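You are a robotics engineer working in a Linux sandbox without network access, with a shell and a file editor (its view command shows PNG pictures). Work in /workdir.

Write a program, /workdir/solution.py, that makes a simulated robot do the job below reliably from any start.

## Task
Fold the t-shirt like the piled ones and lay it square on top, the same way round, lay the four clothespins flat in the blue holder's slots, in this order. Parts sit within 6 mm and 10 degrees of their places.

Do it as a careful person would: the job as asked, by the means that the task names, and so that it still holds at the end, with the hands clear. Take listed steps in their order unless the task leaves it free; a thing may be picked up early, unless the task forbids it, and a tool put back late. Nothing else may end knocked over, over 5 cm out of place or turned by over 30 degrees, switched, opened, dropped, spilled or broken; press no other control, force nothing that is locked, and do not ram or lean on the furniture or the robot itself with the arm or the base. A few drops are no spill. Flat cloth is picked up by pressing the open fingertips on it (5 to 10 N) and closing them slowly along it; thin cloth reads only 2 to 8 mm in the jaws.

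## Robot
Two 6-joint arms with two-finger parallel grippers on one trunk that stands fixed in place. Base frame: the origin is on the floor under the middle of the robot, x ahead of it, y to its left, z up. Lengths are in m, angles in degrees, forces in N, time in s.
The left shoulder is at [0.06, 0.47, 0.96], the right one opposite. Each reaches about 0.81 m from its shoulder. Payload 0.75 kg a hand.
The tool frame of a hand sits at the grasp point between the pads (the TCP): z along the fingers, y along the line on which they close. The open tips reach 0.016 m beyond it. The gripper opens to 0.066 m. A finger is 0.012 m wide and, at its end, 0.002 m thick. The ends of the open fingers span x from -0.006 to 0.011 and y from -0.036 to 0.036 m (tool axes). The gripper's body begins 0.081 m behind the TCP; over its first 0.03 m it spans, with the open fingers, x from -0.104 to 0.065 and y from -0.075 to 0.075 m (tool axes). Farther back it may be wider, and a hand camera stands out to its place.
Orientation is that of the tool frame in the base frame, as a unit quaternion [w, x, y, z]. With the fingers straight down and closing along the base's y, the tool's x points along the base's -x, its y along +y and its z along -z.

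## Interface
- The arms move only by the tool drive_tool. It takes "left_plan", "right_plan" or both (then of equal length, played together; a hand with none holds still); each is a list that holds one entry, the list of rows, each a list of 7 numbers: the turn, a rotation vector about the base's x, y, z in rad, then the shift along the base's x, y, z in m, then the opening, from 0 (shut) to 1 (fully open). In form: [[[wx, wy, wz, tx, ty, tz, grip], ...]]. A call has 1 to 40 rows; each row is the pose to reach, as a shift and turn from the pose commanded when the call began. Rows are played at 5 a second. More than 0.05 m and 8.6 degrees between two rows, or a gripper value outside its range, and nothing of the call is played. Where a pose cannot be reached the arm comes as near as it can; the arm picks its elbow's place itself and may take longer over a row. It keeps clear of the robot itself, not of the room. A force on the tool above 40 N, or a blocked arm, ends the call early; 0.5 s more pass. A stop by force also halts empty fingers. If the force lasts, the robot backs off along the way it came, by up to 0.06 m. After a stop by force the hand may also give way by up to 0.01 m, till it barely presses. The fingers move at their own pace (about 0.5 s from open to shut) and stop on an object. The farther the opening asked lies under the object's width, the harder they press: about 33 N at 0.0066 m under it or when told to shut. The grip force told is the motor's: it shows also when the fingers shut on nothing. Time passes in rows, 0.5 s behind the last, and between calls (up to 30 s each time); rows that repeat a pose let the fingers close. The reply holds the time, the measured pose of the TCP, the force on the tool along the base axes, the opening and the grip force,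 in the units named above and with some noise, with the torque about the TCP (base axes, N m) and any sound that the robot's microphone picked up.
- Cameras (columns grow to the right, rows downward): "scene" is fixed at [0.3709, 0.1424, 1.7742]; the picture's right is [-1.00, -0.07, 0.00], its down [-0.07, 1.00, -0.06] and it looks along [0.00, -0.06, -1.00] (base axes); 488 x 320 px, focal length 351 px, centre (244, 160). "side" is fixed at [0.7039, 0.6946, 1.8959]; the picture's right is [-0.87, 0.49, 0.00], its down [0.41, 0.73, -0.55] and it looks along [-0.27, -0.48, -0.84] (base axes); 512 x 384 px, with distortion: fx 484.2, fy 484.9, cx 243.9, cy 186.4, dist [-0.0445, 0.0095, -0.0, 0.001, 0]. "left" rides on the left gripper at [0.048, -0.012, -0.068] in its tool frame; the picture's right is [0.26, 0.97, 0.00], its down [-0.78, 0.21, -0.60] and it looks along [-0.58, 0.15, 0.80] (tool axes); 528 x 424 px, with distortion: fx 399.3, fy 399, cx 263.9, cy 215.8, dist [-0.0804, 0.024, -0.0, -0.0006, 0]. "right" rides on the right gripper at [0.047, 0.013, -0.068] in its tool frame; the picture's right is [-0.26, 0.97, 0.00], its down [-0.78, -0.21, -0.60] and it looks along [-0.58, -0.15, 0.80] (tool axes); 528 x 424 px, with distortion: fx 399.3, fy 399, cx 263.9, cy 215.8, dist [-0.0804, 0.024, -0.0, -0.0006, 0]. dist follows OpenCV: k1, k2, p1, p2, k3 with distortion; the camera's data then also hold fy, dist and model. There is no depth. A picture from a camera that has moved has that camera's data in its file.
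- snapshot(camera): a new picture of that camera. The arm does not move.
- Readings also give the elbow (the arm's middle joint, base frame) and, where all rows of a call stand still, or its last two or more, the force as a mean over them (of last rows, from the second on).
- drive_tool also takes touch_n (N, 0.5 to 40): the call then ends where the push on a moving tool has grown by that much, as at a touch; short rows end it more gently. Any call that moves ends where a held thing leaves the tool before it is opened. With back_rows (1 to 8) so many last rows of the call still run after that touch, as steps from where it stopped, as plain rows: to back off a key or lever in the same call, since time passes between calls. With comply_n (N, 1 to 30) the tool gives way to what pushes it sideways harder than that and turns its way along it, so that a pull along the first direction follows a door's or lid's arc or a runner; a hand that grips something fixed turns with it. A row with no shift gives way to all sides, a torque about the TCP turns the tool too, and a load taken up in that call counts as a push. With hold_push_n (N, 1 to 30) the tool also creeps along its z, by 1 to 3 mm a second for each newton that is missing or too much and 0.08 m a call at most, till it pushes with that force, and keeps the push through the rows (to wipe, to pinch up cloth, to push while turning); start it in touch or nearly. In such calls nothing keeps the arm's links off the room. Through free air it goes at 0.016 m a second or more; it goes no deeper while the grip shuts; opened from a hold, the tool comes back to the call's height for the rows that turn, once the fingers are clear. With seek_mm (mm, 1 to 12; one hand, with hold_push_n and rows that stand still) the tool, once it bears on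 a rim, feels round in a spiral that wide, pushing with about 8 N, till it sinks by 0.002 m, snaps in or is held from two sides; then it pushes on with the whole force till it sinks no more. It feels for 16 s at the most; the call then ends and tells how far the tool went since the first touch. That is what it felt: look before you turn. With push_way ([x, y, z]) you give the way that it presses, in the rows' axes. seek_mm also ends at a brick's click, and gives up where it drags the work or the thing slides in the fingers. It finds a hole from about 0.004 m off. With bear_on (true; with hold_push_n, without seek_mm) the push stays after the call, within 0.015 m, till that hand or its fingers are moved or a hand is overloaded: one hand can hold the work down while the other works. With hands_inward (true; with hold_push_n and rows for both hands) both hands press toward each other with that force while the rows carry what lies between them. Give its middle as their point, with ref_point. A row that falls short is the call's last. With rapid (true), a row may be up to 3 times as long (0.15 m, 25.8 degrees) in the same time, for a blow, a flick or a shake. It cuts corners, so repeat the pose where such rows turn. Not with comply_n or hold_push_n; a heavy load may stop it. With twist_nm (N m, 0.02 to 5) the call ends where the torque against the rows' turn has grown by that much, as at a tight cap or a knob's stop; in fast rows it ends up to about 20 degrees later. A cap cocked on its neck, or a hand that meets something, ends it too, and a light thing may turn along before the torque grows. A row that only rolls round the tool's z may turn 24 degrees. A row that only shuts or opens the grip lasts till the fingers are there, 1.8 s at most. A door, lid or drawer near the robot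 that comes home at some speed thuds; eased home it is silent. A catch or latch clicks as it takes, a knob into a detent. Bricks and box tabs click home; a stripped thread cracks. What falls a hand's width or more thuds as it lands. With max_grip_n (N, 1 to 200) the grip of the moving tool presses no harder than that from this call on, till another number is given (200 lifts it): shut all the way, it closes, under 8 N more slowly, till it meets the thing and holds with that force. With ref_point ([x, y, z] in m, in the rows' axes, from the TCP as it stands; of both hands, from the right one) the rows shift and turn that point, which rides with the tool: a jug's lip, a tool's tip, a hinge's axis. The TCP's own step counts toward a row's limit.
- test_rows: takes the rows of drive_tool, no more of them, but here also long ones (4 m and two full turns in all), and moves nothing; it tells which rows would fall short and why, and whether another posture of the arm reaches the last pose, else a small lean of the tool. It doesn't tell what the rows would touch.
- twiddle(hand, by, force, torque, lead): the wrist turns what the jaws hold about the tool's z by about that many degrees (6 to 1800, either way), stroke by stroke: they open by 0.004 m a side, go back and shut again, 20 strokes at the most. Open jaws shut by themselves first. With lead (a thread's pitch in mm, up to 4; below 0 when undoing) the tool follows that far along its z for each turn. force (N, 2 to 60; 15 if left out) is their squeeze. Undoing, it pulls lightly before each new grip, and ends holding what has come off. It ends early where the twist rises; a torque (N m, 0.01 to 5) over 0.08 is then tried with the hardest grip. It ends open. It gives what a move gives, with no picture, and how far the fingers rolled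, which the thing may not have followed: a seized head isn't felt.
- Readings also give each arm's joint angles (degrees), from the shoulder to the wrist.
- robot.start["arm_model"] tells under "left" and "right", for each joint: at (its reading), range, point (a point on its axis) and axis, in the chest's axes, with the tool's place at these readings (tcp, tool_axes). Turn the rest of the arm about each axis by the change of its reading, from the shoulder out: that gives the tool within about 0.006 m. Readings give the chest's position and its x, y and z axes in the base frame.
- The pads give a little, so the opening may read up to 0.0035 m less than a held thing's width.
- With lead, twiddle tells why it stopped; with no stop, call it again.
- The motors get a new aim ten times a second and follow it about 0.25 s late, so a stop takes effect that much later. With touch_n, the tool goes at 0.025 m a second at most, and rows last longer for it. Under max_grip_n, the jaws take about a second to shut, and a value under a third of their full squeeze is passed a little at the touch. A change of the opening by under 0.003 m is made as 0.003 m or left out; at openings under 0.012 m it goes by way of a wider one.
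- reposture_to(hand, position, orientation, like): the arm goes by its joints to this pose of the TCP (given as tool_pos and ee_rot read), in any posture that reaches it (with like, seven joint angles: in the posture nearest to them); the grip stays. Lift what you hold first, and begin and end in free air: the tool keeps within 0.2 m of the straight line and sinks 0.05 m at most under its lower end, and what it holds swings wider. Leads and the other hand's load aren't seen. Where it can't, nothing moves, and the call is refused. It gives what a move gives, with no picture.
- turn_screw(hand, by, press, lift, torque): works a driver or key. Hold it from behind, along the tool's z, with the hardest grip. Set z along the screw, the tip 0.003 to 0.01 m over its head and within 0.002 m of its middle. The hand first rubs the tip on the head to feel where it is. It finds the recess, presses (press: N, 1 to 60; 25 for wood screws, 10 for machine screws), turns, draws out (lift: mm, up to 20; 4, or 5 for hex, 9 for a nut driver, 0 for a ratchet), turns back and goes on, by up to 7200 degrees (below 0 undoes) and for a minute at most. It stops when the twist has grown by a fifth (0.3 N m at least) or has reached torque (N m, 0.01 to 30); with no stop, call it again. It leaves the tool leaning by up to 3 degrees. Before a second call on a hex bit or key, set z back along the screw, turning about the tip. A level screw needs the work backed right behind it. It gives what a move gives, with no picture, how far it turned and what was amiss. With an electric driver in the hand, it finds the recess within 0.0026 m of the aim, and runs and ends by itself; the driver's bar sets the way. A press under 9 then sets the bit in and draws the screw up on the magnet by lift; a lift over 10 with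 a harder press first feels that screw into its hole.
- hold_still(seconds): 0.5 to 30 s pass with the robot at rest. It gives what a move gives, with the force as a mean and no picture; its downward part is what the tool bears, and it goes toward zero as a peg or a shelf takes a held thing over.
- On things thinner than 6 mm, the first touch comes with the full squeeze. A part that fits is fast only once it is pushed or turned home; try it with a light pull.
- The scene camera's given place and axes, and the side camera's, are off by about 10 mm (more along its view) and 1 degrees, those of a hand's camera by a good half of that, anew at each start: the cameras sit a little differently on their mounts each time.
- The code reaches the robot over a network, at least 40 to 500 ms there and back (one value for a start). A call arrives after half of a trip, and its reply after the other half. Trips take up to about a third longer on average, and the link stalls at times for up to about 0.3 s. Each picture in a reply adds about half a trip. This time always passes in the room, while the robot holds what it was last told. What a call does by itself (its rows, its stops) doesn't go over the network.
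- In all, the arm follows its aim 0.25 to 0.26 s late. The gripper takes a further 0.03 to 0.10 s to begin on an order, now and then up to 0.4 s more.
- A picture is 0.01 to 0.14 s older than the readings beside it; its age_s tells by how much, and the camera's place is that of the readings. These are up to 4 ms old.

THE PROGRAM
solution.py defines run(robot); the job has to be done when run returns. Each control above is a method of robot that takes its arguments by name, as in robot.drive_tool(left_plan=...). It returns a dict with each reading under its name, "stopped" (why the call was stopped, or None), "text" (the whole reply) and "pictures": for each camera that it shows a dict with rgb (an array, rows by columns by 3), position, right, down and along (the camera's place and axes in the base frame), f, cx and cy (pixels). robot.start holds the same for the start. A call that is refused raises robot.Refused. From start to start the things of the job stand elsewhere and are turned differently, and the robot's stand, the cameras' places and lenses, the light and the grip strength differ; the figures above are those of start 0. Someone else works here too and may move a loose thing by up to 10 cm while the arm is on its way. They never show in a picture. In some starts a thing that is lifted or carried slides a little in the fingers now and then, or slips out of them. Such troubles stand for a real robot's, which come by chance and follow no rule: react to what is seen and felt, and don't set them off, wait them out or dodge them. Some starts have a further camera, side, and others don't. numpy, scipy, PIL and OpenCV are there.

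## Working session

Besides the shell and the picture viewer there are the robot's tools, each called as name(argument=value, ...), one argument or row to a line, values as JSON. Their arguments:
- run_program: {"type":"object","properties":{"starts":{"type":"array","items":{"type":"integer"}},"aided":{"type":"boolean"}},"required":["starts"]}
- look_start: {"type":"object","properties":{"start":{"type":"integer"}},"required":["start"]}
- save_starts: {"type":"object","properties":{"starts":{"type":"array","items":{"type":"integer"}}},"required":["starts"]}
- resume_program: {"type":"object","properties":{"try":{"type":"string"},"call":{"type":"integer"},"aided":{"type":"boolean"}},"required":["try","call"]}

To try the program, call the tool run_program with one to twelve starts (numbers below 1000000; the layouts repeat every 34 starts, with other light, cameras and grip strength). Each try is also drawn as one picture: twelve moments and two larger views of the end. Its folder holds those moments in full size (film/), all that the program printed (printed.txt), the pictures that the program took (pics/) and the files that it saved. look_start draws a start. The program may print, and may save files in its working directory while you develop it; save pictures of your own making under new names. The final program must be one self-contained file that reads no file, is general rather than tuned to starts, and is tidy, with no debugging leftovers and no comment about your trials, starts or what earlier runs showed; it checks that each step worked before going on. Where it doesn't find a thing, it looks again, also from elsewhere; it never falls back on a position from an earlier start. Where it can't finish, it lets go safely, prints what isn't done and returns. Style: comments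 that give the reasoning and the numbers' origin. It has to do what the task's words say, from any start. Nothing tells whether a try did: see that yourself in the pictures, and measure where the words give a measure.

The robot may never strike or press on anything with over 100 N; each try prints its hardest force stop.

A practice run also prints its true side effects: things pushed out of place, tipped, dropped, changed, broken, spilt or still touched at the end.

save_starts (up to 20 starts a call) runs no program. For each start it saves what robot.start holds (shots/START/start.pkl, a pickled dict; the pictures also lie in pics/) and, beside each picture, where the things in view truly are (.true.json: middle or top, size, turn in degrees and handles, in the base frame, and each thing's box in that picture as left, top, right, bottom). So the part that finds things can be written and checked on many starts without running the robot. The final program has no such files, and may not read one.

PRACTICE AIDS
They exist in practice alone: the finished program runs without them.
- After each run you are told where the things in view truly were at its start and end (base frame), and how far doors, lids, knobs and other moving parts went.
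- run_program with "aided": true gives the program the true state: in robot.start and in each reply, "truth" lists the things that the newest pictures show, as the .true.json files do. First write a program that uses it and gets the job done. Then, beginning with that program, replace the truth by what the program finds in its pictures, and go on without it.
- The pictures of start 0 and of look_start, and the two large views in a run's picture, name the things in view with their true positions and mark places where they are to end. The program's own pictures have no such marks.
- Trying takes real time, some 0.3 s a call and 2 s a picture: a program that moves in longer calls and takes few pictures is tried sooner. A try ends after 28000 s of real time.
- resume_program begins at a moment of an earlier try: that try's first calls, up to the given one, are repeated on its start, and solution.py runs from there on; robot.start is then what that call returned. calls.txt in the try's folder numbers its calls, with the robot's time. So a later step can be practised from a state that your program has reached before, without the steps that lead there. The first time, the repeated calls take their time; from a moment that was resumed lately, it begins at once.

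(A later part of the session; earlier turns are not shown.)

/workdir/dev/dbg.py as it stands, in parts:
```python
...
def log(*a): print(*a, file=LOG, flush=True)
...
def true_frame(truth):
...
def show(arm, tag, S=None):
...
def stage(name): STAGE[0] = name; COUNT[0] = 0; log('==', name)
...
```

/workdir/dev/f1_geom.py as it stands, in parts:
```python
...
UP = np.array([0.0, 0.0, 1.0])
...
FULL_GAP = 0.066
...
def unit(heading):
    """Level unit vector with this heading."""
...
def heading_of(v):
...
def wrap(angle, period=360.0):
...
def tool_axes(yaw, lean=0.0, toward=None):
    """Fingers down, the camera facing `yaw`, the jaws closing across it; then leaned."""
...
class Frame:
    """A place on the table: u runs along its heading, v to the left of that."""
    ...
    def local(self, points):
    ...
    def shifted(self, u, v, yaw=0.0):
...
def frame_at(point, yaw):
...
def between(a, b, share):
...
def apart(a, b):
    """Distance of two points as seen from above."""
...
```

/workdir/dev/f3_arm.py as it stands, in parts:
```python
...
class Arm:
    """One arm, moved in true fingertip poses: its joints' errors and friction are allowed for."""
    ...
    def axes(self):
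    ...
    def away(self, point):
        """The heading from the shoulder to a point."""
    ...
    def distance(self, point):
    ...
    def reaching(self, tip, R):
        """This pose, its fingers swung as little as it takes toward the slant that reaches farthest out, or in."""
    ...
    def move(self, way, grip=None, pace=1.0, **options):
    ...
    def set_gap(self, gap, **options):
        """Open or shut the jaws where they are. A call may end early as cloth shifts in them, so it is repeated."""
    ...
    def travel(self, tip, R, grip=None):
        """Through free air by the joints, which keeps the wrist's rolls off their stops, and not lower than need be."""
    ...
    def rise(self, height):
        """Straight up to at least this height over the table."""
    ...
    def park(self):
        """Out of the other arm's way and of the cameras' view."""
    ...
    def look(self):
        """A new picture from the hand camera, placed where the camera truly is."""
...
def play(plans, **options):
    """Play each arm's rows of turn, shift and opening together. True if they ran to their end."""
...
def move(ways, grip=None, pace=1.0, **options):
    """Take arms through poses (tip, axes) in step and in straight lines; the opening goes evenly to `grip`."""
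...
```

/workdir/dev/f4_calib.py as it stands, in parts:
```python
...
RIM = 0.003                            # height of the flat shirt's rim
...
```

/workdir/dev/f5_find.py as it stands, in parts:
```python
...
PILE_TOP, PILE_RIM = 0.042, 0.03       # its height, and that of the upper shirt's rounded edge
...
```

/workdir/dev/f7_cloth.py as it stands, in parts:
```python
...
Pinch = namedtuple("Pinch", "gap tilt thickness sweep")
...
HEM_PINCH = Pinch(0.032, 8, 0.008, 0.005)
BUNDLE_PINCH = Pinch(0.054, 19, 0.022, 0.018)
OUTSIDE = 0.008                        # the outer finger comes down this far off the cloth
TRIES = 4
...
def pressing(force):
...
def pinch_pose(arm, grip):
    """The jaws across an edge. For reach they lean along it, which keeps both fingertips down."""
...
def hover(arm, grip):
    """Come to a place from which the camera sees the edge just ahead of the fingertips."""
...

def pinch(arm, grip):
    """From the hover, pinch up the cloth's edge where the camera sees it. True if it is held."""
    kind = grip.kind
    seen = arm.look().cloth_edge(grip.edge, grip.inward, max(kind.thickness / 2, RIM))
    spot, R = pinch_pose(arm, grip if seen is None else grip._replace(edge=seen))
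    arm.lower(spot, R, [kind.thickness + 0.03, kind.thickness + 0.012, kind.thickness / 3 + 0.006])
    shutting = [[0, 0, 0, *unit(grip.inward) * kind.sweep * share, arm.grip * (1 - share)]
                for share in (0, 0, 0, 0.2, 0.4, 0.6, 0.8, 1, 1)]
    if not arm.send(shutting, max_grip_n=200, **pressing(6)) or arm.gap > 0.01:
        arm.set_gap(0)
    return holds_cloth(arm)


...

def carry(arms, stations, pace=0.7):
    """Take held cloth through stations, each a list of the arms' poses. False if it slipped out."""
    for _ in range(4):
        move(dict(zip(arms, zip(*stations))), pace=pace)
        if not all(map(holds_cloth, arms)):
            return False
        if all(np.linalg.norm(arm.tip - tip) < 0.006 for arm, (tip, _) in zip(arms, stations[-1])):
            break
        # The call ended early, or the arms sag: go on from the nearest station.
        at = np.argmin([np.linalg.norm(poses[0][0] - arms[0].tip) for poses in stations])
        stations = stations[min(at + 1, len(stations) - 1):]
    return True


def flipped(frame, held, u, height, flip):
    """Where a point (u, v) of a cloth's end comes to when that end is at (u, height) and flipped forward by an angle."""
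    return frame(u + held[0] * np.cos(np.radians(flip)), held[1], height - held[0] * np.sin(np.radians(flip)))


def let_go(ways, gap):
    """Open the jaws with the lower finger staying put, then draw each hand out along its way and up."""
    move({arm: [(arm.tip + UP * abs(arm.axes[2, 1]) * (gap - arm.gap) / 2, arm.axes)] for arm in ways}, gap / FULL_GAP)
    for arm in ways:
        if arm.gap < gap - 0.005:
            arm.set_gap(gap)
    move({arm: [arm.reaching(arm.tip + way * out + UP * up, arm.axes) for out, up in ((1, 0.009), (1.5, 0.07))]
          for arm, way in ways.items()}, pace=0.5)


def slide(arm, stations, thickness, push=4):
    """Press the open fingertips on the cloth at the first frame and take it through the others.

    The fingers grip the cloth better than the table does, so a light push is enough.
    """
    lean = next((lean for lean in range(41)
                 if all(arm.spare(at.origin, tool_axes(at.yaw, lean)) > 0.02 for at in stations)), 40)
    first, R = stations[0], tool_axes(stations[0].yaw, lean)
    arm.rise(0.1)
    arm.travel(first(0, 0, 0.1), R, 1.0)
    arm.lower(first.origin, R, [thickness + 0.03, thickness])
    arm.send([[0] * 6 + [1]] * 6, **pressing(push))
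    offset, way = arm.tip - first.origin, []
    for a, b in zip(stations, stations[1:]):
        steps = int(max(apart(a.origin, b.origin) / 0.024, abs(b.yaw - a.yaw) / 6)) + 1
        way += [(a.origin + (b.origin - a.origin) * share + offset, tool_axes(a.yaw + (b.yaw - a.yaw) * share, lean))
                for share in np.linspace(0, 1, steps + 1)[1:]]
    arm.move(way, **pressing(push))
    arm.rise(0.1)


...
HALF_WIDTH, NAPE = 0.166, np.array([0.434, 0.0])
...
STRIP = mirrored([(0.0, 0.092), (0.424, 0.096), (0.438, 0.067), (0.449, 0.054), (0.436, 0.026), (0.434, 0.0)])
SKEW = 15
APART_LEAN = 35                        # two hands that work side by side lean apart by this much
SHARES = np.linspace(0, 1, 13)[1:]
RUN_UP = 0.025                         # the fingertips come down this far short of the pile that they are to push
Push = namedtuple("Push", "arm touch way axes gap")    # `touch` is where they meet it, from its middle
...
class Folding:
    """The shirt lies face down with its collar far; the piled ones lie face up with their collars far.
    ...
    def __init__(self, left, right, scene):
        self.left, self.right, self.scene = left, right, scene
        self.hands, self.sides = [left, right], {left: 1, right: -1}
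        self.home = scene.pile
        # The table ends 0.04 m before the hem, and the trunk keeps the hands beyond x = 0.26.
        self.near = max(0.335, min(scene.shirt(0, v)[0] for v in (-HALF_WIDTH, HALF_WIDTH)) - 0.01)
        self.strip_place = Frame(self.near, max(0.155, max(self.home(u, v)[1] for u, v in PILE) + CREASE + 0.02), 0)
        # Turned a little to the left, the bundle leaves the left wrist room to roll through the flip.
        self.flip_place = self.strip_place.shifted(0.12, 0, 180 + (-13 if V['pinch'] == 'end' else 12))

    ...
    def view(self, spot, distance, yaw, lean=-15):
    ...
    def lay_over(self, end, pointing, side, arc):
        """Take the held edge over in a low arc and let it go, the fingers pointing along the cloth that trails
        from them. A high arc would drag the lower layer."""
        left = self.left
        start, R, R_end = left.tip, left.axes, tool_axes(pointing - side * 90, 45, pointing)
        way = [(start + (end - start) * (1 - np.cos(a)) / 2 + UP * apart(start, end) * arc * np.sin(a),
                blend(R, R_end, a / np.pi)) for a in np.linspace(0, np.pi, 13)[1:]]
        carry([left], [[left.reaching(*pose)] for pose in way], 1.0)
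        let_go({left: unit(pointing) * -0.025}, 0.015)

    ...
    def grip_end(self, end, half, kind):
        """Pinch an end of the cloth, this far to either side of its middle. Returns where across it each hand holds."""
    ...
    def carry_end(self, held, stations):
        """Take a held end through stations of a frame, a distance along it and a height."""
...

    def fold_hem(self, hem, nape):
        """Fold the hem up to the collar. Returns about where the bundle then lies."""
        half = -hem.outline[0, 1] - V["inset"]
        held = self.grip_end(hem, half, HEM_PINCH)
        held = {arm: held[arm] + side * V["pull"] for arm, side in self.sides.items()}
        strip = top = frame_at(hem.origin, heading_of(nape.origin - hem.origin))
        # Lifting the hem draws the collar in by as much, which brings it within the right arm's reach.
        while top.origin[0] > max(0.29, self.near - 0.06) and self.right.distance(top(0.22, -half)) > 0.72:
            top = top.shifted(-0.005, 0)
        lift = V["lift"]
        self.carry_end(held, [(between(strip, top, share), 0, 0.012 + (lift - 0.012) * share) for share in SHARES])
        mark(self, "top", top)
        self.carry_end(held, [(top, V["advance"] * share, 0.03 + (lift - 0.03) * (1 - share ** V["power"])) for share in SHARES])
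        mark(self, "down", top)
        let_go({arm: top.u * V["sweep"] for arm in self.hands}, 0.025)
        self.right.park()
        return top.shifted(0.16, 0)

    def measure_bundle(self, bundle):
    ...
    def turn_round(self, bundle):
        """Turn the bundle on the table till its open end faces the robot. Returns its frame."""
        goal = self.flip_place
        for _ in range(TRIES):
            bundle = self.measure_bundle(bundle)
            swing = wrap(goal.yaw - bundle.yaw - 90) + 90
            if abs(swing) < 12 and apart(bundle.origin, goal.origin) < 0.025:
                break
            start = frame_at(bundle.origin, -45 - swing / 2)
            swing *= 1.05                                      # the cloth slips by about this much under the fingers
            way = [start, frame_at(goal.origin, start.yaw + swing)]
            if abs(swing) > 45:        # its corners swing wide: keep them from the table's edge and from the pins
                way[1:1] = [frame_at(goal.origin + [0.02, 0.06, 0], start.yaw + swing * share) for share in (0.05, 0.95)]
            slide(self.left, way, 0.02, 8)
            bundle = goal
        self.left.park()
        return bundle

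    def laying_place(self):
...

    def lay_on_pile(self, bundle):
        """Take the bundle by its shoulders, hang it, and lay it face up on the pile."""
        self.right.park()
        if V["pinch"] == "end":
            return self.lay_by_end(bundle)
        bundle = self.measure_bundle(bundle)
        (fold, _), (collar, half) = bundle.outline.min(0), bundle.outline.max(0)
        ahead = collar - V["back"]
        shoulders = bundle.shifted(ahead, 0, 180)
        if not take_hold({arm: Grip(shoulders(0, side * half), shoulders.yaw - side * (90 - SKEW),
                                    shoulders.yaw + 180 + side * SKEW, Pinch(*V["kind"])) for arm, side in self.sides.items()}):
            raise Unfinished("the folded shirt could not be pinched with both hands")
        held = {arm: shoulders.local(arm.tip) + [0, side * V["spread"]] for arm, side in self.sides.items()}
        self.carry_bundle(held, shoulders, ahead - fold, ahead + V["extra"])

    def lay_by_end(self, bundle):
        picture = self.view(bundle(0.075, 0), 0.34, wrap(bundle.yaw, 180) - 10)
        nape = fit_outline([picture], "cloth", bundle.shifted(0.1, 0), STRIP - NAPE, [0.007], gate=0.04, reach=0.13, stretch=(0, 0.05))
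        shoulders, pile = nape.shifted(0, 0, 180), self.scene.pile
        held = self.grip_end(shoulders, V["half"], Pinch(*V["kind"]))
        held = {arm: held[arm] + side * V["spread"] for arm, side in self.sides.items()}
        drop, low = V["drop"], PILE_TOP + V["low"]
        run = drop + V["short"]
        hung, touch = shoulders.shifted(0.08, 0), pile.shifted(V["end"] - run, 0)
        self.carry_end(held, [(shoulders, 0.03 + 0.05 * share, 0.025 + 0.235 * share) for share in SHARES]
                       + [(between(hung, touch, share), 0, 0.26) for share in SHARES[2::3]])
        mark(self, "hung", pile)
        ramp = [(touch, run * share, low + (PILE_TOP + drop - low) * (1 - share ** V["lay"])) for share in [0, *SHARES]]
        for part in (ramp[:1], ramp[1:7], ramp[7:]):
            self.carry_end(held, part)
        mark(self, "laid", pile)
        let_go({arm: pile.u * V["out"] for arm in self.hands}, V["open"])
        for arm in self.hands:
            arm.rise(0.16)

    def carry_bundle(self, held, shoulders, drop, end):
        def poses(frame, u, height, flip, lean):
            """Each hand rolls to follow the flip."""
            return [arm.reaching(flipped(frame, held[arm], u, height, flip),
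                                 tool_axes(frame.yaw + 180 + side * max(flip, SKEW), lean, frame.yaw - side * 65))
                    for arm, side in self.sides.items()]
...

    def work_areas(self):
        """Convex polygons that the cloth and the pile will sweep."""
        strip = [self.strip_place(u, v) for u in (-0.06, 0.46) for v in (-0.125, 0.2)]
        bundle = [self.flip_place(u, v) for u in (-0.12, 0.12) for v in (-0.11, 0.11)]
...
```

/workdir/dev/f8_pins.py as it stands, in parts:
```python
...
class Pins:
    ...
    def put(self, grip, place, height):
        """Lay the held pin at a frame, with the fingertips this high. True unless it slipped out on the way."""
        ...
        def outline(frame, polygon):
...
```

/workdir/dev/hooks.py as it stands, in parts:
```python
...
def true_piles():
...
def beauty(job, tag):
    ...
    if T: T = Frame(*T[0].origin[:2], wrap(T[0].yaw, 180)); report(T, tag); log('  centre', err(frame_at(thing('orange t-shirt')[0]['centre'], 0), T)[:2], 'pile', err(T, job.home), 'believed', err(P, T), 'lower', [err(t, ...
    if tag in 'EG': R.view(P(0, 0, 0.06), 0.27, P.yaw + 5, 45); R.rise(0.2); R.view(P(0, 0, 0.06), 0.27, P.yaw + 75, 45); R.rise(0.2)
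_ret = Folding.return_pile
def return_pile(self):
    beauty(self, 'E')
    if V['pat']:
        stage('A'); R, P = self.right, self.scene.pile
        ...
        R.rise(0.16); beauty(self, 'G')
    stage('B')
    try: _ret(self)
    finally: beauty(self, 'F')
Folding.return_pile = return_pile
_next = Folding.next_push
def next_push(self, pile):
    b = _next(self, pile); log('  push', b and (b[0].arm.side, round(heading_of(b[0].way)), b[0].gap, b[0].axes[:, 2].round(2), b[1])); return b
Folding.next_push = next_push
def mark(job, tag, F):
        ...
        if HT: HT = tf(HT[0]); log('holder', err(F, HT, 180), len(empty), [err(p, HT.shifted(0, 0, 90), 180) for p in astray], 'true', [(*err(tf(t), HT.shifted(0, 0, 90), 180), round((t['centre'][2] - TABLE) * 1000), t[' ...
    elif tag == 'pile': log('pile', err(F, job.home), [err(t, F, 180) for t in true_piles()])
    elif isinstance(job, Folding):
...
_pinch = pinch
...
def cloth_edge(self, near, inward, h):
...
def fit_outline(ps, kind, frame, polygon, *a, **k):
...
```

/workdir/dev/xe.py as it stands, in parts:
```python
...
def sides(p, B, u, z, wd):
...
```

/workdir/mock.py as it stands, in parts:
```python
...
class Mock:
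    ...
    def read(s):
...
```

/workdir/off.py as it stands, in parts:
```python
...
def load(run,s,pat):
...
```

View /workdir/pics/a.png

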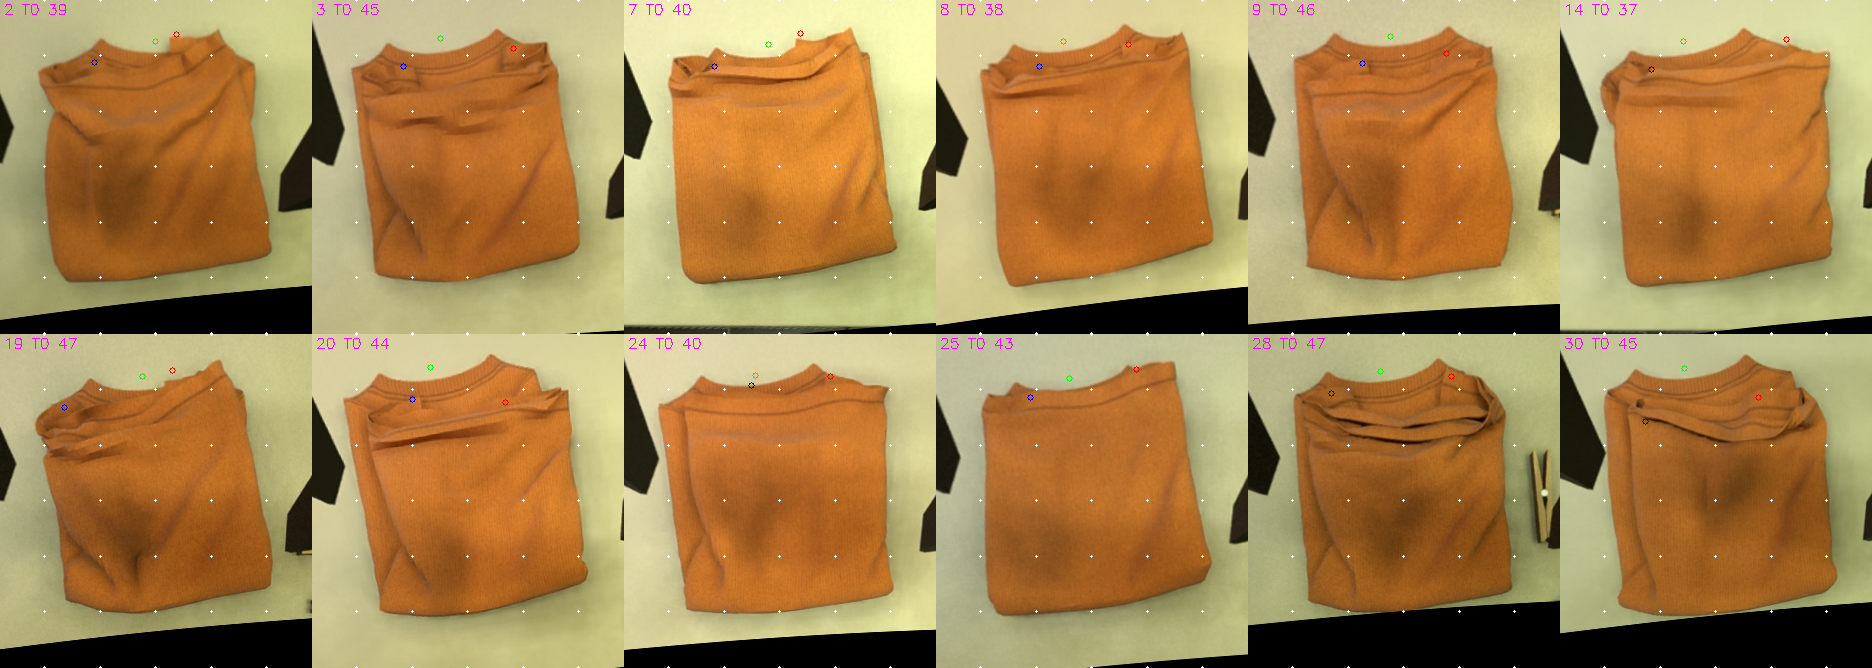

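```bash
cd /workdir; cat > t.py <<'E'
exec(open('off.py').read())
import re
for run in ('027','028'):
  for s in (2,3,7,8,9,14,19,20,24,25,28,30):
    d=f'runs/{run}_start{s}'
    if not os.path.exists(d): continue
    L=open(d+'/log.txt').read(); sec=L.split('== H\n')[1].split('== T')[0]
    e=re.findall(r'edge (\S+)',sec); tips=re.findall(r'pinch \w+ t=\S+ \w tip=\[ *([-\d.]+)',sec)
    P=[]
    for t in ('H0','H1'):
        sh=[x for x in pickle.load(open(f'{d}/{t}.pkl','rb'))['truth'] if x['name']=='orange t-shirt'][0]; P.append(np.array(sh['own_corners'][:2]+[sh['neck']]))
    print(run,s,e,tips,((P[1]-P[0])[:,:2]*1000).round().astype(int).tolist(),re.findall(r'>> Htop \[(.*)\]',L))
E
python3 t.py; C=6 RAW=0.55 python3 show.py 028 H0,H1 2 8 14 19 28 30
```

```text
027 2 ['-0.5', '-18.0'] ['12.5', '-4.7'] [[-13, 2], [-7, -5], [-2, 4]] ['(-13, -32, 256), (6, 27, 245), (193, -58, 9), (186, 70, 14), (272, 8, 2)']
027 3 ['1.0', '-10.5'] ['14.9', '-1.8'] [[-9, -1], [-2, -1], [-2, 4]] ['(10, -36, 263), (3, 27, 241), (195, -53, 6), (165, 39, 20), (263, 6, 2)']
027 7 ['-4.5', '-12.5'] ['9.', '-0.'] [[-5, 0], [-5, -1], [0, 0]] ['(17, -2, 245), (2, 7, 232), (215, -45, 6), (204, 38, 20), (272, 5, 2)']
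027 8 ['-1.0', '-22.0'] ['6.3', '-10.6'] [[-19, 2], [-19, 5], [-6, 8]] ['(0, -20, 256), (-2, 40, 252), (169, -45, 13), (163, 55, 13), (261, 8, 2)']
027 9 ['0.0', '-5.5'] ['14.2', '4.1'] [[-5, 1], [-5, -5], [-5, 4]] ['(-9, -13, 250), (-3, 18, 227), (216, -47, 5), (193, 55, 12), (273, 4, 2)']
027 14 ['0.0', '-21.5'] ['6.5', '-9.1'] [[-15, 4], [-11, 1], [-4, 7]] ['(-6, -23, 261), (8, 33, 249), (150, -75, 8), (138, 63, 18), (266, -2, 2)']
027 19 ['0.5', '-14.5'] ['12.9', '-2.8'] [[-11, 1], [-4, -2], [-1, 6]] ['(6, -22, 236), (10, 26, 234), (213, -44, 8), (210, 49, 16), (291, 15, 2)']
027 20 ['2.5', '-11.5'] ['14.3', '8.5'] [[-8, -2], [-6, -2], [-8, 7]] ['(15, -32, 258), (-1, 81, 221), (213, -43, 17), (197, 22, 20), (278, -5, 2)']
027 24 ['-3.0', '-9.0'] ['11.2', '2.5'] [[-3, 0], [-5, -8], [-2, 3]] ['(-5, 10, 245), (10, 13, 218), (216, -60, 13), (208, 51, 18), (272, 2, 2)']
027 25 ['1.0', '-14.0'] ['14.8', '-2.2'] [[-5, 2], [-7, -6], [-3, 5]] ['(-4, -7, 249), (-8, 15, 219), (223, -43, 11), (208, 56, 11), (278, 19, 2)']
027 28 ['-4.0', '-12.0'] ['9.6', '2.5'] [[-10, 1], [9, -9], [-1, 5]] ['(1, -41, 256), (-1, 73, 237), (176, -37, 23), (186, 48, 10), (278, 3, 2)']
027 30 ['-1.5', '-10.5'] ['12.7', '1.4'] [[-6, 2], [-11, 2], [-5, 5]] ['(-1, -12, 257), (14, 18, 247), (191, -49, 8), (196, 47, 17), (266, 2, 2)']
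028 2 ['4.5', 'None'] ['16.7', '7.9'] [[-13, 4], [-11, 1], [-4, 6]] ['(-19, -30, 260), (12, 38, 259), (157, -61, 8), (149, 41, 20), (251, -12, 2)']
028 3 ['1.0', '-5.0'] ['16.4', '6.5'] [[-7, 3], [-10, 8], [0, 2]] ['(7, -30, 263), (0, 36, 255), (167, -47, 14), (153, 57, 17), (260, 20, 2)']
028 7 ['-2.0', 'None'] ['15.3', '13.'] [[-11, 6], [-5, 6], [0, 0]] ['(-12, -26, 252), (1, 32, 261), (170, -51, 6), (143, 49, 27), (255, 6, 2)']
028 8 ['-2.0', '-9.5'] ['12.5', '1.6'] [[-9, 2], [-6, 5], [-3, 4]] ['(-3, -29, 258), (6, 39, 247), (174, -45, 9), (164, 61, 13), (262, 24, 2)']
028 9 ['-1.0', '-10.5'] ['12.5', '1.6'] [[-8, 0], [-13, 6], [-7, 6]] ['(11, -26, 260), (-5, 27, 255), (168, -44, 16), (166, 66, 17), (262, 13, 2)']
028 14 ['-0.5', '-11.0'] ['14.7', '2.'] [[-10, 0], [-4, 1], [-1, 4]] ['(11, -47, 260), (11, 31, 250), (185, -28, 8), (154, 72, 26), (261, 34, 2)']
028 19 ['-0.5', 'None'] ['15.5', '8.5'] [[-10, 4], [-5, 4], [0, 0]] ['(-4, -21, 255), (11, 46, 257), (164, -58, 11), (153, 45, 20), (260, -3, 2)']
028 20 ['0.5', '-8.0'] ['15.3', '-2.2'] [[-7, 3], [-6, 8], [-6, 3]] ['(10, -26, 247), (0, 53, 258), (172, -34, 15), (162, 63, 13), (265, 30, 2)']
028 24 ['-1.0', '-9.5'] ['8.7', '-0.4'] [[-9, -1], [-11, 2], [-5, 7]] ['(7, -31, 258), (6, 27, 260), (168, -30, 12), (164, 63, 15), (255, 27, 2)']
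028 25 ['-3.5', 'None'] ['11.6', '10.1'] [[-8, 5], [3, 6], [-5, 4]] ['(-1, -29, 263), (6, 28, 257), (158, -45, 11), (133, 55, 21), (248, 15, 2)']
028 28 ['-2.0', 'None'] ['16.4', '8.7'] [[-8, 3], [-5, 11], [-1, 3]] ['(-13, -38, 257), (9, 43, 265), (155, -18, 18), (171, 43, 10), (257, 27, 2)']
028 30 ['-1.0', '0.5'] ['16.3', '9.'] [[-8, 1], [-6, 2], [-7, 4]] ['(-17, -31, 255), (1, 25, 255), (166, -26, 17), (176, 60, 12), (258, 35, 2)']
```

View /workdir/pics/a.png

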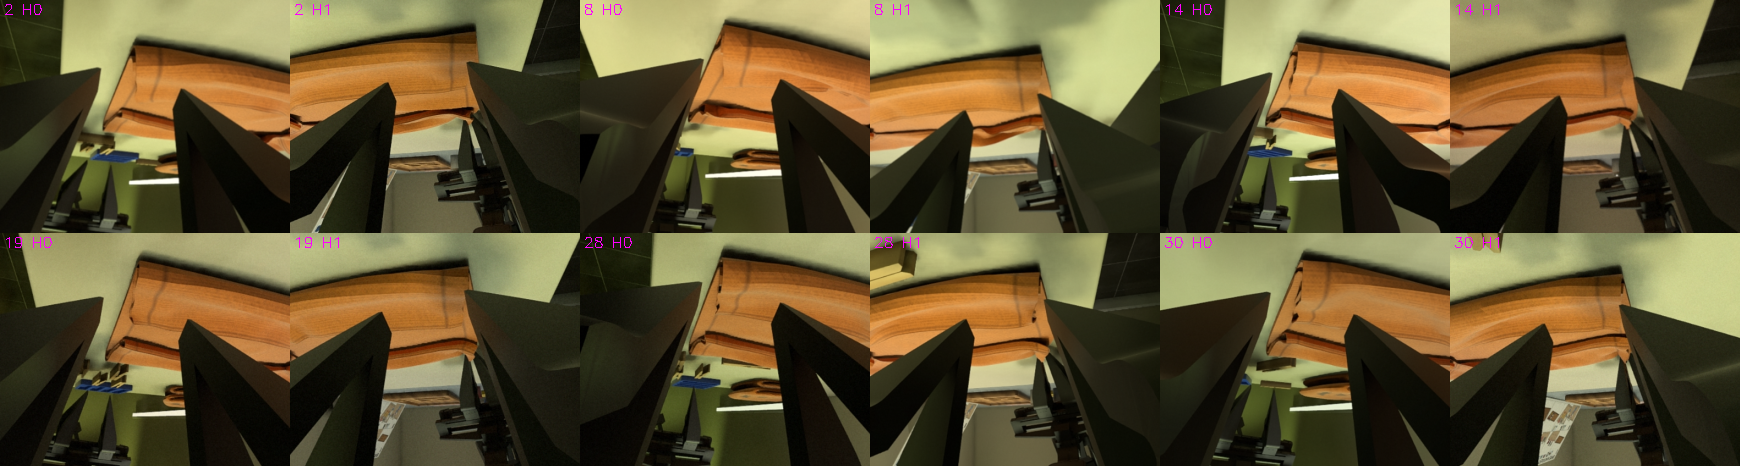

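```bash
cd /workdir
cat > dev/z3.py <<'E'
V = {}
def mark(*a): pass
@guarded
def run(robot):
    rd = dict(robot.start); L, R = Arm(robot, 'left', rd), Arm(robot, 'right', rd)
    R.park(); L.park(); S = true_frame(robot.start['truth'])
    poses = {L: (S(0.03, 0.0), tool_axes(-90, 35)), R: (S(0.03, -0.15), tool_axes(90, 35))}
    for a, (p, X) in poses.items(): a.travel(p + UP * 0.1, X, 0.5)
    for h in (0.04, 0.02): move({a: [(p + UP * h, X)] for a, (p, X) in poses.items()})
    for a in poses: show(a, 'before', S)
    play({a: [[0, 0, 0, 0.003 * k, 0, 0, 0.5] for k in range(9)] for a in poses}, max_grip_n=200, **pressing(6)); log(rd['text'])
    for a in poses: show(a, 'after', S)
    for a in poses: a.park()
E
python3 build.py f dbg z3
```

```text
(no output)
```

run_program(
  starts=[2],
  aided=true,
)

```text
start 2: the program ran to its end; ended at 35 s after 11 calls; force stops 0; side effects: none; picture: runs/029_start2/film.png
truly, at the start (base frame, m): orange t-shirt middle [0.568, 0.251, 0.742], its own corners (two of the hem, then the upper outer ends) [[0.337, 0.084, 0.742], [0.337, 0.417, 0.742], [0.683, 0.503, 0.743], [0.683, -0.002, 0.743]], the middle of its top edge [0.771, 0.251, 0.742], 100% lying open; blue holder middle [0.438, -0.229, 0.746], turned 90.0 degrees; clothespin middle [0.355, -0.104, 0.748], turned 86.0 degrees; clothespin middle [0.433, 0.002, 0.748], turned 1.0 degrees; clothespin middle [0.422, -0.072, 0.748], turned 112.0 degrees; clothespin middle [0.49, -0.103, 0.748], turned -110.0 degrees; folded orange t-shirt middle [0.66, -0.131, 0.771], turned -93.0 degrees; folded orange t-shirt middle [0.67, -0.131, 0.75], turned -95.0 degrees
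truly, at the end (base frame, m): orange t-shirt middle [0.57, 0.25, 0.742], its own corners (two of the hem, then the upper outer ends) [[0.344, 0.083, 0.742], [0.337, 0.411, 0.742], [0.683, 0.503, 0.742], [0.683, -0.002, 0.742]], the middle of its top edge [0.771, 0.251, 0.742], 100% lying open; blue holder middle [0.438, -0.229, 0.746], turned 90.0 degrees; clothespin middle [0.355, -0.104, 0.748], turned 86.0 degrees; clothespin middle [0.433, 0.002, 0.748], turned 1.0 degrees; clothespin middle [0.422, -0.072, 0.748], turned 112.0 degrees; clothespin middle [0.49, -0.103, 0.748], turned -110.0 degrees
```

```bash
cd /workdir; cut -c1-400 runs/029_start2/log.txt | head -30
```

```text
before t=18.8 l tip=[26.6 -0.3 20.4] z=[-0.   -0.57 -0.82] q=[  18.   25.  127.   67.   36. -131.] F=[-0.7  0.5  0.9] gap=0.0331 
before t=18.8 r tip=[  32.4 -152.1   20.8] z=[ 0.    0.57 -0.82] q=[ 55.  55.  63.  33.  36. -57.] F=[-3.8 -5.3  1.6] gap=0.0331 
clock: 21.4
left_tool_pos: [0.3824, 0.2528, 0.7543]
left_ee_rot: [0.211, 0.678, 0.67, -0.217]
left_contact_force: [-5.1, 1.1, 10.0]
left_torque: [0.01, -0.09, 0.03]
left_finger_gap: 0.0328
left_grasp_force: 0.0
left_joint angles: [17.4, 31.1, 0.0, 122.3, 68.1, 36.6, -133.5]
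left_elbow: [0.257, 0.4081, 1.186]
right_tool_pos: [0.3925, 0.0983, 0.7579]
right_ee_rot: [0.219, -0.672, 0.673, 0.219]
right_contact_force: [-5.2, -5.5, 5.9]
right_torque: [0.02, 0.09, -0.05]
right_finger_gap: 0.0331
right_grasp_force: 0.0
right_joint angles: [53.6, 61.0, 0.0, 55.5, 34.2, 38.2, -58.8]
right_elbow: [0.2329, -0.2361, 1.0529]
left joints allow a turn about the tool's z of: [40.0, -310.0]
right joints allow a turn about the tool's z of: [230.0, -110.0]
chest position: [-0.0003, -0.0, 0.9599]
chest axes: [[1.0, 0.0, 0.0002], [0.0, 1.0, 0.0001], [-0.0002, -0.0001, 1.0]]
after t=21.4 l tip=[45.2 -4.5 -0.5] z=[-0.01 -0.58 -0.82] q=[  17.   31.  122.   68.   37. -133.] F=[-5.1  1.1 10. ] gap=0.0328 
after t=21.4 r tip=[  55.3 -145.3    3.2] z=[ 0.    0.59 -0.81] q=[ 54.  61.  56.  34.  38. -59.] F=[-5.2 -5.5  5.9] gap=0.0331 
   SHORT right 0.021 [ 0.32 -0.49  1.02]  []
```

```bash
cd /workdir; cat > t.py <<'E'
import re
s=open('dev/f7_cloth.py').read()
def cut(a,b,new=''):
    global s
    i=s.index(a); j=s.index(b,i); s=s[:i]+new+s[j:]
def rep(a,b):
    global s
    assert s.count(a)==1,(a,s.count(a)); s=s.replace(a,b)
cut('def pinch(arm, grip):','def carry(arms', '''def pinch(grips):
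    """From the hover, pinch up the cloth's edge where the cameras see it. True if every hand holds it.

    The hands shut together: one alone would drag the cloth from under the other.
    """
    poses, kind = {}, next(iter(grips.values())).kind
    for arm, grip in grips.items():
        seen = arm.look().cloth_edge(grip.edge, grip.inward, RIM if kind.thickness > 0.01 else max(kind.thickness / 2, RIM))
        poses[arm] = pinch_pose(arm, grip if seen is None or kind.thickness > 0.01 else grip._replace(edge=seen))
    for height in (kind.thickness + 0.03, kind.thickness + 0.012, kind.thickness / 3 + 0.006):
        move({arm: [(spot + UP * height, R)] for arm, (spot, R) in poses.items()})
    shut = play({arm: [[0, 0, 0, *unit(grip.inward) * kind.sweep * share, arm.grip * (1 - share)]
                       for share in (0, 0, 0, 0.2, 0.4, 0.6, 0.8, 1, 1)] for arm, grip in grips.items()},
                max_grip_n=200, **pressing(6))
    for arm in grips:
        if not shut or arm.gap > 0.01:
            arm.set_gap(0)
    return all(map(holds_cloth, grips))


def take_hold(grips):
    """Pinch with each arm at its grip. True if all of them hold."""
    for _ in range(TRIES):
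        for arm, grip in grips.items():
            hover(arm, grip)
        if pinch(grips):
            return True
        for arm, grip in grips.items():
            arm.set_gap(grip.kind.gap)
    return False


''')
cut('def flipped(','def let_go')
cut('def let_go','def slide','''def let_go(arms, gap, opening, leaving):
    """Open the jaws to `gap` while the hands shift by half of that along `opening`, so that one finger stays
    put. Then take the hands through the shifts in `leaving`."""
    move({arm: [arm.reaching(arm.tip + opening * (gap - arm.gap) / 2, arm.axes)] for arm in arms}, gap / FULL_GAP)
    for arm in arms:
        if arm.gap < gap - 0.005:
            arm.set_gap(gap)
    move({arm: [arm.reaching(arm.tip + shift, arm.axes) for shift in leaving] for arm in arms}, pace=0.5)


''')
rep('''        let_go({left: unit(pointing) * -0.025}, 0.015)''','''        out = unit(pointing) * -0.025
        let_go([left], 0.015, UP * abs(left.axes[2, 1]), [out + UP * 0.009, out * 1.5 + UP * 0.07])''')
rep('''        let_go({arm: top.u * V["sweep"] for arm in self.hands}, 0.025)''','''        self.wipe_off(top, *V["hem_wipe"])''')
rep('''    def fold_hem(self''','''    def wipe_off(self, frame, gap, length, rise):
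        let_go(self.hands, gap, frame.u, [frame.u * length + UP * rise, frame.u * (length + 0.005) + UP * 0.07])

    def fold_hem(self''')
rep('0.03 + (lift - 0.03) * (1 - share ** V["power"])','V["hem_low"] + (lift - V["hem_low"]) * (1 - share ** V["power"])')
cut('    def lay_on_pile','    def work_areas','''    def lay_on_pile(self, bundle):
        """Take the bundle by its shoulders, hang it, and lay it face up on the pile."""
        self.right.park()
        picture = self.view(bundle(0.075, 0), 0.34, wrap(bundle.yaw, 180) - 10)
        nape = fit_outline([picture], "cloth", bundle.shifted(0.1, 0), STRIP - NAPE, [0.007], gate=0.04, reach=0.13, stretch=(0, 0.05))
        shoulders, pile = nape.shifted(0, 0, 180), self.scene.pile
        length = shoulders.local(bundle(bundle.outline[:, 0].min(), 0))[0]
        mark(self, "length", length)
        kind = Pinch(*V["kind"])
        held = self.grip_end(shoulders.shifted(V["deeper"], 0), V["half"], kind)
        held = {arm: held[arm] + side * V["spread"] for arm, side in self.sides.items()}
        drop, low = length - kind.gap + OUTSIDE - V["deeper"] + V["drop"], PILE_TOP + V["low"]
        run, end = drop + V["short"], drop + V["end"]
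        hung, touch = shoulders.shifted(0.09, 0), pile.shifted(end - run, 0)
        self.carry_end(held, [(shoulders, 0.05 + 0.04 * share, 0.025 + 0.235 * share) for share in SHARES]
                       + [(between(hung, touch, share), 0, 0.26) for share in SHARES[2::3]])
        mark(self, "hung", pile)
        ramp = [(touch, run * share, low + (PILE_TOP + drop - low) * (1 - share ** V["lay"])) for share in [0, *SHARES]]
        for part in (ramp[:1], ramp[1:7], ramp[7:]):
            self.carry_end(held, part)
        mark(self, "laid", pile)
        self.wipe_off(pile, *V["wipe"])
        for arm in self.hands:
            arm.rise(0.16)

    def return_pile(self):
        """Slide the pile back to its place by a press on the laid shirt."""
        right, pile, home = self.right, self.scene.pile, self.home
        if apart(pile.origin, home.origin) < 0.025:
            return
        push, spot, over, ahead, back = V["return"]
        way = unit(heading_of(home.origin - pile.origin))
        shift = home.origin - pile.origin
        yaw = right.away((pile.origin + home.origin) / 2)
        beyond = max(right.distance(pile(spot, 0) + shift + way * over), 0.73) - 0.73
        first = pile(spot, 0) - unit(yaw) * beyond
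        stations = [first, first + shift + way * over]
        if back:
            stations.append(stations[-1] + pile.u * ahead - pile.v * np.sign(way @ pile.v) * back)
        mark(self, "beyond", beyond)
        slide(right, [frame_at(at, yaw) for at in stations], PILE_TOP + 0.02, push)
        self.scene.pile = frame_at(home.origin, pile.yaw)

''')
rep("180 + (-13 if V['pinch'] == 'end' else 12)","167")
rep('BUNDLE_PINCH = Pinch(0.054, 19, 0.022, 0.018)\n','')
rep('SKEW = 15\n','')
cut('RUN_UP =','GRIP_U')
rep('half, HEM_PINCH)','half, HEM_PINCH._replace(sweep=V["hem_sweep"]))')
rep('''        self.left.park()
        return bundle
''','''        else:
            bundle = self.measure_bundle(bundle)
        self.left.park()
        return bundle
''')
open('dev/f7_cloth.py','w').write(s)

h=open('dev/hooks.py').read()
i=h.index("    if V['pat']:"); j=h.index("Folding.return_pile = return_pile")
h=h[:i]+'''    stage('B')
    try: _ret(self)
    finally: beauty(self, 'F')
    if V['stroke']:
        stage('A'); R = self.right; T = true_piles()[0]; P = Frame(*T.origin[:2], wrap(T.yaw, 180)); push, u, du, dv = V['stroke']
        slide(R, [frame_at(P(*uv), P.yaw) for uv in ((u, 0), (u + du, dv))], PILE_TOP + 0.02, push); R.rise(0.16); beauty(self, 'G')
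'''+h[j:]
i=h.index("_next = Folding.next_push"); j=h.index("def mark(")
h=h[:i]+h[j:]
h=h.replace("    elif tag == 'pile':","    elif tag in ('length', 'beyond'): log('  ', tag, round(F * 1000))\n    elif tag == 'pile':")
h=h.replace('''def pinch(arm, grip):
    ok = _pinch(arm, grip); show(arm, f'pinch {ok}', frame_at(grip.edge, grip.inward)); return ok''','''def pinch(grips):
    ok = _pinch(grips)
    for arm, grip in grips.items(): show(arm, f'pinch {ok}', frame_at(grip.edge, grip.inward))
    return ok''')
h=h.replace("if tag in 'EG': R.view(P(0, 0, 0.06), 0.27, P.yaw + 5, 45); R.rise(0.2); R.view","if tag in 'EF': R.view")
open('dev/hooks.py','w').write(h)
E
python3 t.py
cat > dev/vars.py <<'E'
V = dict(corner=(0.02, 0.0, 0.02), du=0.005, dv=0.02, arc=0.25, walk=0.12, pull=0.002, power=1.4, inset=0.015, lift=0.245, advance=0.205,
         hem_sweep=0.012, hem_low=0.03, hem_wipe=(0.02, 0.03, 0.0), reach=0.745, pile_push=14, kind=(0.066, 14, 0.018, 0.028), deeper=0.0, half=0.072, spread=0.006,
         short=0.02, low=0.025, lay=1.4, drop=0.025, end=-0.125, wipe=(0.025, 0.04, 0.0), stroke=None, pins=False)
V['return'] = (16, 0.02, 0.015, 0.0, 0.02)
E
cat > dev/y6.py <<'E'
def v(ret, **k): return dict(k, **{'return': ret})
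VARIANTS = {
    2: v((16, 0.02, 0.015, 0, 0), stroke=(4, 0.04, 0.025, 0.0)),
    3: v((24, 0.02, 0.015, 0, 0), hem_low=0.022, low=0.018, stroke=(4, 0.04, 0.0, 0.03)),
    7: v((16, 0.02, 0.015, 0, 0.02), hem_sweep=0.005, kind=(0.066, 20, 0.022, 0.028), stroke=(8, 0.04, 0.025, 0.0)),
    8: v((24, 0.02, 0.015, 0, 0.025), advance=0.195, wipe=(0.025, 0.04, 0.01), stroke=(2, 0.04, 0.025, 0.0)),
    9: v((10, 0.02, 0.015, 0, 0.02), kind=(0.066, 14, 0.018, 0.02), hem_wipe=(0.012, 0.03, 0.0), stroke=(4, 0.0, 0.025, 0.0)),
    14: v((16, -0.05, 0.015, 0, 0), advance=0.215, hem_wipe=(0.03, 0.02, 0.01), wipe=(0.045, 0.025, 0.005), stroke=(4, 0.05, 0.03, 0.0)),
    19: v((24, -0.05, 0.015, 0, 0.02), kind=(0.066, 20, 0.022, 0.036), hem_low=0.022, stroke=(4, 0.04, 0.025, 0.0)),
    20: v((16, 0.05, 0.015, 0, 0.025), hem_sweep=0.016, low=0.018, wipe=(0.015, 0.045, 0.0), stroke=(4, 0.04, 0.0, 0.025)),
    24: v((16, 0.0, 0.015, 0.01, 0.02), advance=0.195, hem_low=0.022, deeper=0.005, stroke=(4, 0.04, 0.025, 0.0)),
    25: v((10, 0.02, 0.02, 0, 0), advance=0.215, low=0.035, wipe=(0.025, 0.04, -0.015), stroke=(4, 0.04, 0.0, 0.03)),
    28: v((30, 0.02, 0.015, 0, 0.02), hem_sweep=0.005, spread=0.01, short=0.0, stroke=(4, 0.04, 0.025, 0.0)),
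    30: v((16, 0.02, 0.015, 0, 0.03), power=2.0, lay=2.0, half=0.078, stroke=(4, 0.04, 0.025, 0.0))}
E
cat mock.py | head -70; cat mockall.sh
```

```text
"""mock.py layouts.. : runs the final parts on an ideal robot with flat drawn things; reports joint limits and clearances"""
import sys,glob,pickle,traceback,os
for f in sorted(glob.glob('dev/f[1-9]*.py')): exec(open(f).read())
import lay
np.set_printoptions(suppress=True,linewidth=170,precision=3,legacy='1.25')
exec(open('dev/vars.py').read())
def mark(job,tag,F):
    pass
ST=pickle.load(open('shots/0/start.pkl','rb'))
BODY=np.array([[x,y,z] for x in np.linspace(-.104,.065,9) for y in np.linspace(-.075,.075,7) for z in(-.081,-.111) if abs(x)<.035 or abs(y)<.035])-TIP
class Mock:
    def __init__(s,l):
        s.start=ST; s.q={k:np.radians(ST[k+'_joint angles'])[[0,1,3,4,5,6]] for k in SHOULDER}; s.cmd={k:forward(k,s.q[k]) for k in SHOULDER}
        s.gap={k:.066 for k in SHOULDER}; s.cloth=(l['S'],SHIRT); s.pile=l['P']; s.holder=frame_at(l['holder'][0]['centre'],l['holder'][0]['yaw'])
        s.pins=[frame_at(t['centre'],t['yaw']) for t in l['pins']]; s.held=None; s.stage='C'; s.worst={}; s.calls=s.pics=s.rows=0
        s.mount={}
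        for k in SHOULDER:
            p=Picture(ST['pictures'][k]); w,x,y,z=ST[k+'_ee_rot']; R=Rotation.from_quat([x,y,z,w]).as_matrix(); s.mount[k]=R.T@(p.place-ST[k+'_tool_pos']),R.T@p.axes
    def note(s,key,v):
        k=(s.stage,key); s.worst[k]=max(s.worst.get(k,-9e9),v)
    def read(s):
        r={'stopped':None,'text':'','clock':0}
        for k,q in s.q.items():
            t,R=forward(k,q); x,y,z,w=Rotation.from_matrix(R).as_quat()
            r.update({k+'_tool_pos':t-R@TIP,k+'_ee_rot':[w,x,y,z],k+'_finger_gap':s.gap[k],k+'_contact_force':[0,0,0],k+'_joint angles':np.degrees(np.insert(q,2,0))})
        return r
    def drive_tool(s,left_plan=None,right_plan=None,**o):
        s.calls+=1; plans={k:np.array(p[0]) for k,p in(('left',left_plan),('right',right_plan)) if p}; n=len(next(iter(plans.values()))); assert n<=40; s.rows+=n; c0=dict(s.cmd)
        for i in range(n):
            for k,rows in plans.items():
                row=rows[i]; prev=rows[i-1] if i else np.zeros(7); assert 0<=row[6]<=1,row
                assert np.linalg.norm(row[3:6]-prev[3:6])<=.05 and np.degrees(np.linalg.norm(rotvec(turn(row[:3])@turn(prev[:3]).T)))<=8.6
                t0,R0=c0[k]; R=turn(row[:3])@R0; t=t0-R0@TIP+row[3:6]+R@TIP; s.cmd[k]=t,R
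                g=inverse(k,t,R,s.q[k]); q=np.clip(s.q[k],g-DEAD_BAND,g+DEAD_BAND); step=np.degrees(abs(q-s.q[k]).max()); s.q[k]=q; d=np.degrees(q); t,R=forward(k,q); K=k[0]
                if os.environ.get('QQ')==s.stage and k=='left' and len(plans)==2: print('   ',d.round(),t.round(2),R[:,2].round(2))
                if abs(d[5])>165: s.note(K+'J7',abs(d[5]))
                if d[1]>70: s.note(K+'J2',d[1])
                if abs(d[3])>150: s.note(K+'J5',abs(d[3]))
                if abs(d[4])>110: s.note(K+'J6',abs(d[4]))
                if step>22: s.note(K+'step',step)
                if np.linalg.norm(t-s.cmd[k][0])>.02: s.note(K+'short',np.linalg.norm(t-s.cmd[k][0])*1000)
                B=t+BODY@R.T; low=B[:,2].min()-TABLE
                if low<.015: s.note(K+'low',-low*1000)
                if t[0]<.255 and t[2]<.9: s.note(K+'near',-t[0]*1000)
                if row[6]<.02 and s.gap[k]>.02 or (row[6]<.02 and s.gap[k]>0.0136):
                    p=nearest(s.pins,t,.012) if k=='right' and t[2]<.76 else None
                    if p: s.held=p; s.pins.remove(p); s.rel=(R.T@(p.origin-t),R.T@p.u); s.gap[k]=.0135
                    else: s.gap[k]=.004
                elif row[6]>=.02:
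                    s.gap[k]=row[6]*.066
                    if k=='right' and s.held: s.pins.append(frame_at(t+R@s.rel[0],heading_of(R@s.rel[1]))); s.held=None
            (tl,Rl),(tr,Rr)=(forward(k,s.q[k]) for k in('left','right'))
            if np.linalg.norm(tl-tr)<.35:
                G=BODY
                dd=np.linalg.norm((tl+G@Rl.T)[:,None]-(tr+G@Rr.T),axis=-1).min()
                if dd<.03: s.note('hands',-dd*1000)
        if os.environ.get('Q')==s.stage: print(n,*[np.degrees(s.q[k]).round().astype(int) for k in plans],*[forward(k,s.q[k])[0].round(2) for k in plans])
        return s.read()
    def snapshot(s,camera):
        s.pics+=1; d=dict(ST['pictures'][camera])
        if camera!='scene':
            t,R=forward(camera,s.q[camera]); A=R@s.mount[camera][1]; d.update(position=t+R@(s.mount[camera][0]-TIP),right=A[:,0],down=A[:,1],along=A[:,2])
        p=Picture(d); im=np.zeros_like(p.rgb)+np.uint8([190,190,140])
        def draw(F,P,h,c):
            pts=np.concatenate([np.linspace(a,b,12) for a,b in zip(P,np.roll(P,-1,0))]); W=F(pts[:,:1],pts[:,1:],h)
            if ((W-p.place)@p.axes[:,2]).min()>.02: cv2.fillPoly(im,[(p.pixels(W)*16).astype(np.int32)],c,cv2.LINE_AA,4)
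        draw(*s.cloth,.003,(200,110,40)); draw(s.pile,PILE,.03,(200,110,40))
        for h in(.001,.013): draw(s.holder,HOLDER,h,(40,70,140))
        for q in s.pins: draw(q,PIN,.008 if apart(q.origin,s.holder.origin)>.07 else .014,(190,155,90))
        if camera!='scene':
(python3 mock.py $(seq 0 16) & python3 mock.py $(seq 17 33); wait) | sort -n | cut -c1-200
```

```bash
cd /workdir; sed -n '70,$p' mock.py | cut -c1-260
```

```text
        if camera!='scene':
            m=cv2.erode(finger_mask(p,s.mount[camera],s.gap[camera]).astype(np.uint8),np.ones((9,9),np.uint8)); im[m>0]=20
        d['rgb']=im; s.last=im; return {**s.read(),'pictures':{camera:d}}
def after(cls,name,fn):
    f=getattr(cls,name)
    def g(self,*a):
        r=f(self,*a); fn(self,*a); return r
    setattr(cls,name,g)
after(Folding,'tuck_side',lambda self,sh,side: setattr(M,'cloth',(M.cloth[0],HALF_FOLDED if side>0 else STRIP)))
_slide=slide
def slide(arm,st,*a):
    _slide(arm,st,*a)
    if arm.side=='right': M.pile=frame_at(M.pile.origin+st[-1].origin-st[0].origin,M.pile.yaw); return
    F,P=M.cloth; F=st[-1].shifted(*st[0].local(F.origin),F.yaw-st[0].yaw)
    if os.environ.get('NOISE'): F=F.shifted(*RNG.normal(0,.006,2),RNG.normal(0,5 if P is PILE else 1))
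    M.cloth=F,P
_fh=Folding.fold_hem
def fh(self,*a):
    b=_fh(self,*a); M.cloth=(b,PILE); return b
Folding.fold_hem=fh
after(Folding,'lay_on_pile',lambda self,*a: setattr(M,'cloth',(Frame(2,2,0),PILE)))
def staged(cls,name,tag):
    f=getattr(cls,name)
    def g(self,*a):
        M.stage=tag if isinstance(tag,str) else tag(*a); return f(self,*a)
    setattr(cls,name,g)
for n,t in dict(fold_side=lambda s,side:'L' if side>0 else 'R',bring_in_right_cuff='D',bring_in_strip='W',fold_hem='H',turn_round='T',bring_in_pile='M',lay_on_pile='Y',return_pile='B').items(): staged(Folding,n,t)
_mp=Scene.measure_pile
def mp(self,*a):
    if M.stage=='B': M.pile=self.pile; M.trace.append(round(apart(self.pile.origin,M.home.origin)*1000))
    return _mp(self,*a)
Scene.measure_pile=mp
LL=lay.layouts(); RNG=np.random.default_rng(int(os.environ.get('NOISE',0)))
for k in map(int,sys.argv[1:]) if sys.argv[1:] else range(34):
    l=LL[k]
    if l['P'] is None or len(l['pins'])<4 or not l['holder']: print(k,'incomplete'); continue
    M=Mock(l); rd=M.read(); L,R=Arm(M,'left',rd),Arm(M,'right',rd); info=[]
    M.trace=[]; M.home=l['P']
    try:
        if os.environ.get('FULL'):
            S=survey_shirt(M,L,R); M.stage='S'; sc=Scene(R,S)
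        else:
            L.mount,R.mount=M.mount['left'],M.mount['right']; sc=Scene.__new__(Scene); vars(sc).update(right=R,shirt=l['S'],pile=l['P'],holder=M.holder,loose=list(M.pins)); R.park(); L.park()
        F,K=Folding(L,R,sc),Pins(R,sc); before=list(M.pins); P=sc.pile
        M.stage='K'; K.clear_away(F.work_areas()); R.park(); info+=['parked',sum(p not in before for p in M.pins),'in',[round(c*1000) for p in M.pins if (c:=min(signed_distance(np.array([p(u,0)[:2] for u in(-.045,0,.045)]),a).min() for a in F.work_areas()))<0]
        if os.environ.get('KONLY'): raise Unfinished
        if os.environ.get('BONLY'): sc.pile=F.laying_place(); M.cloth=(Frame(2,2,0),PILE)
        else: F.fold_and_lay(); stand_clear([L,R])
        if not os.environ.get('NOB'): F.return_pile()
        if os.environ.get('FULL'): M.stage='P'; K.fill_holder(); R.park()
    except Unfinished as e: info.append(str(e))
    except Exception as e: info.append(traceback.format_exc()[-500:]); cv2.imwrite('pics/a.png',M.last[...,::-1])
    print(k,*info,M.trace,M.calls,M.pics,M.rows,{a+':'+b:round(v) for (a,b),v in M.worst.items()},flush=True)
```

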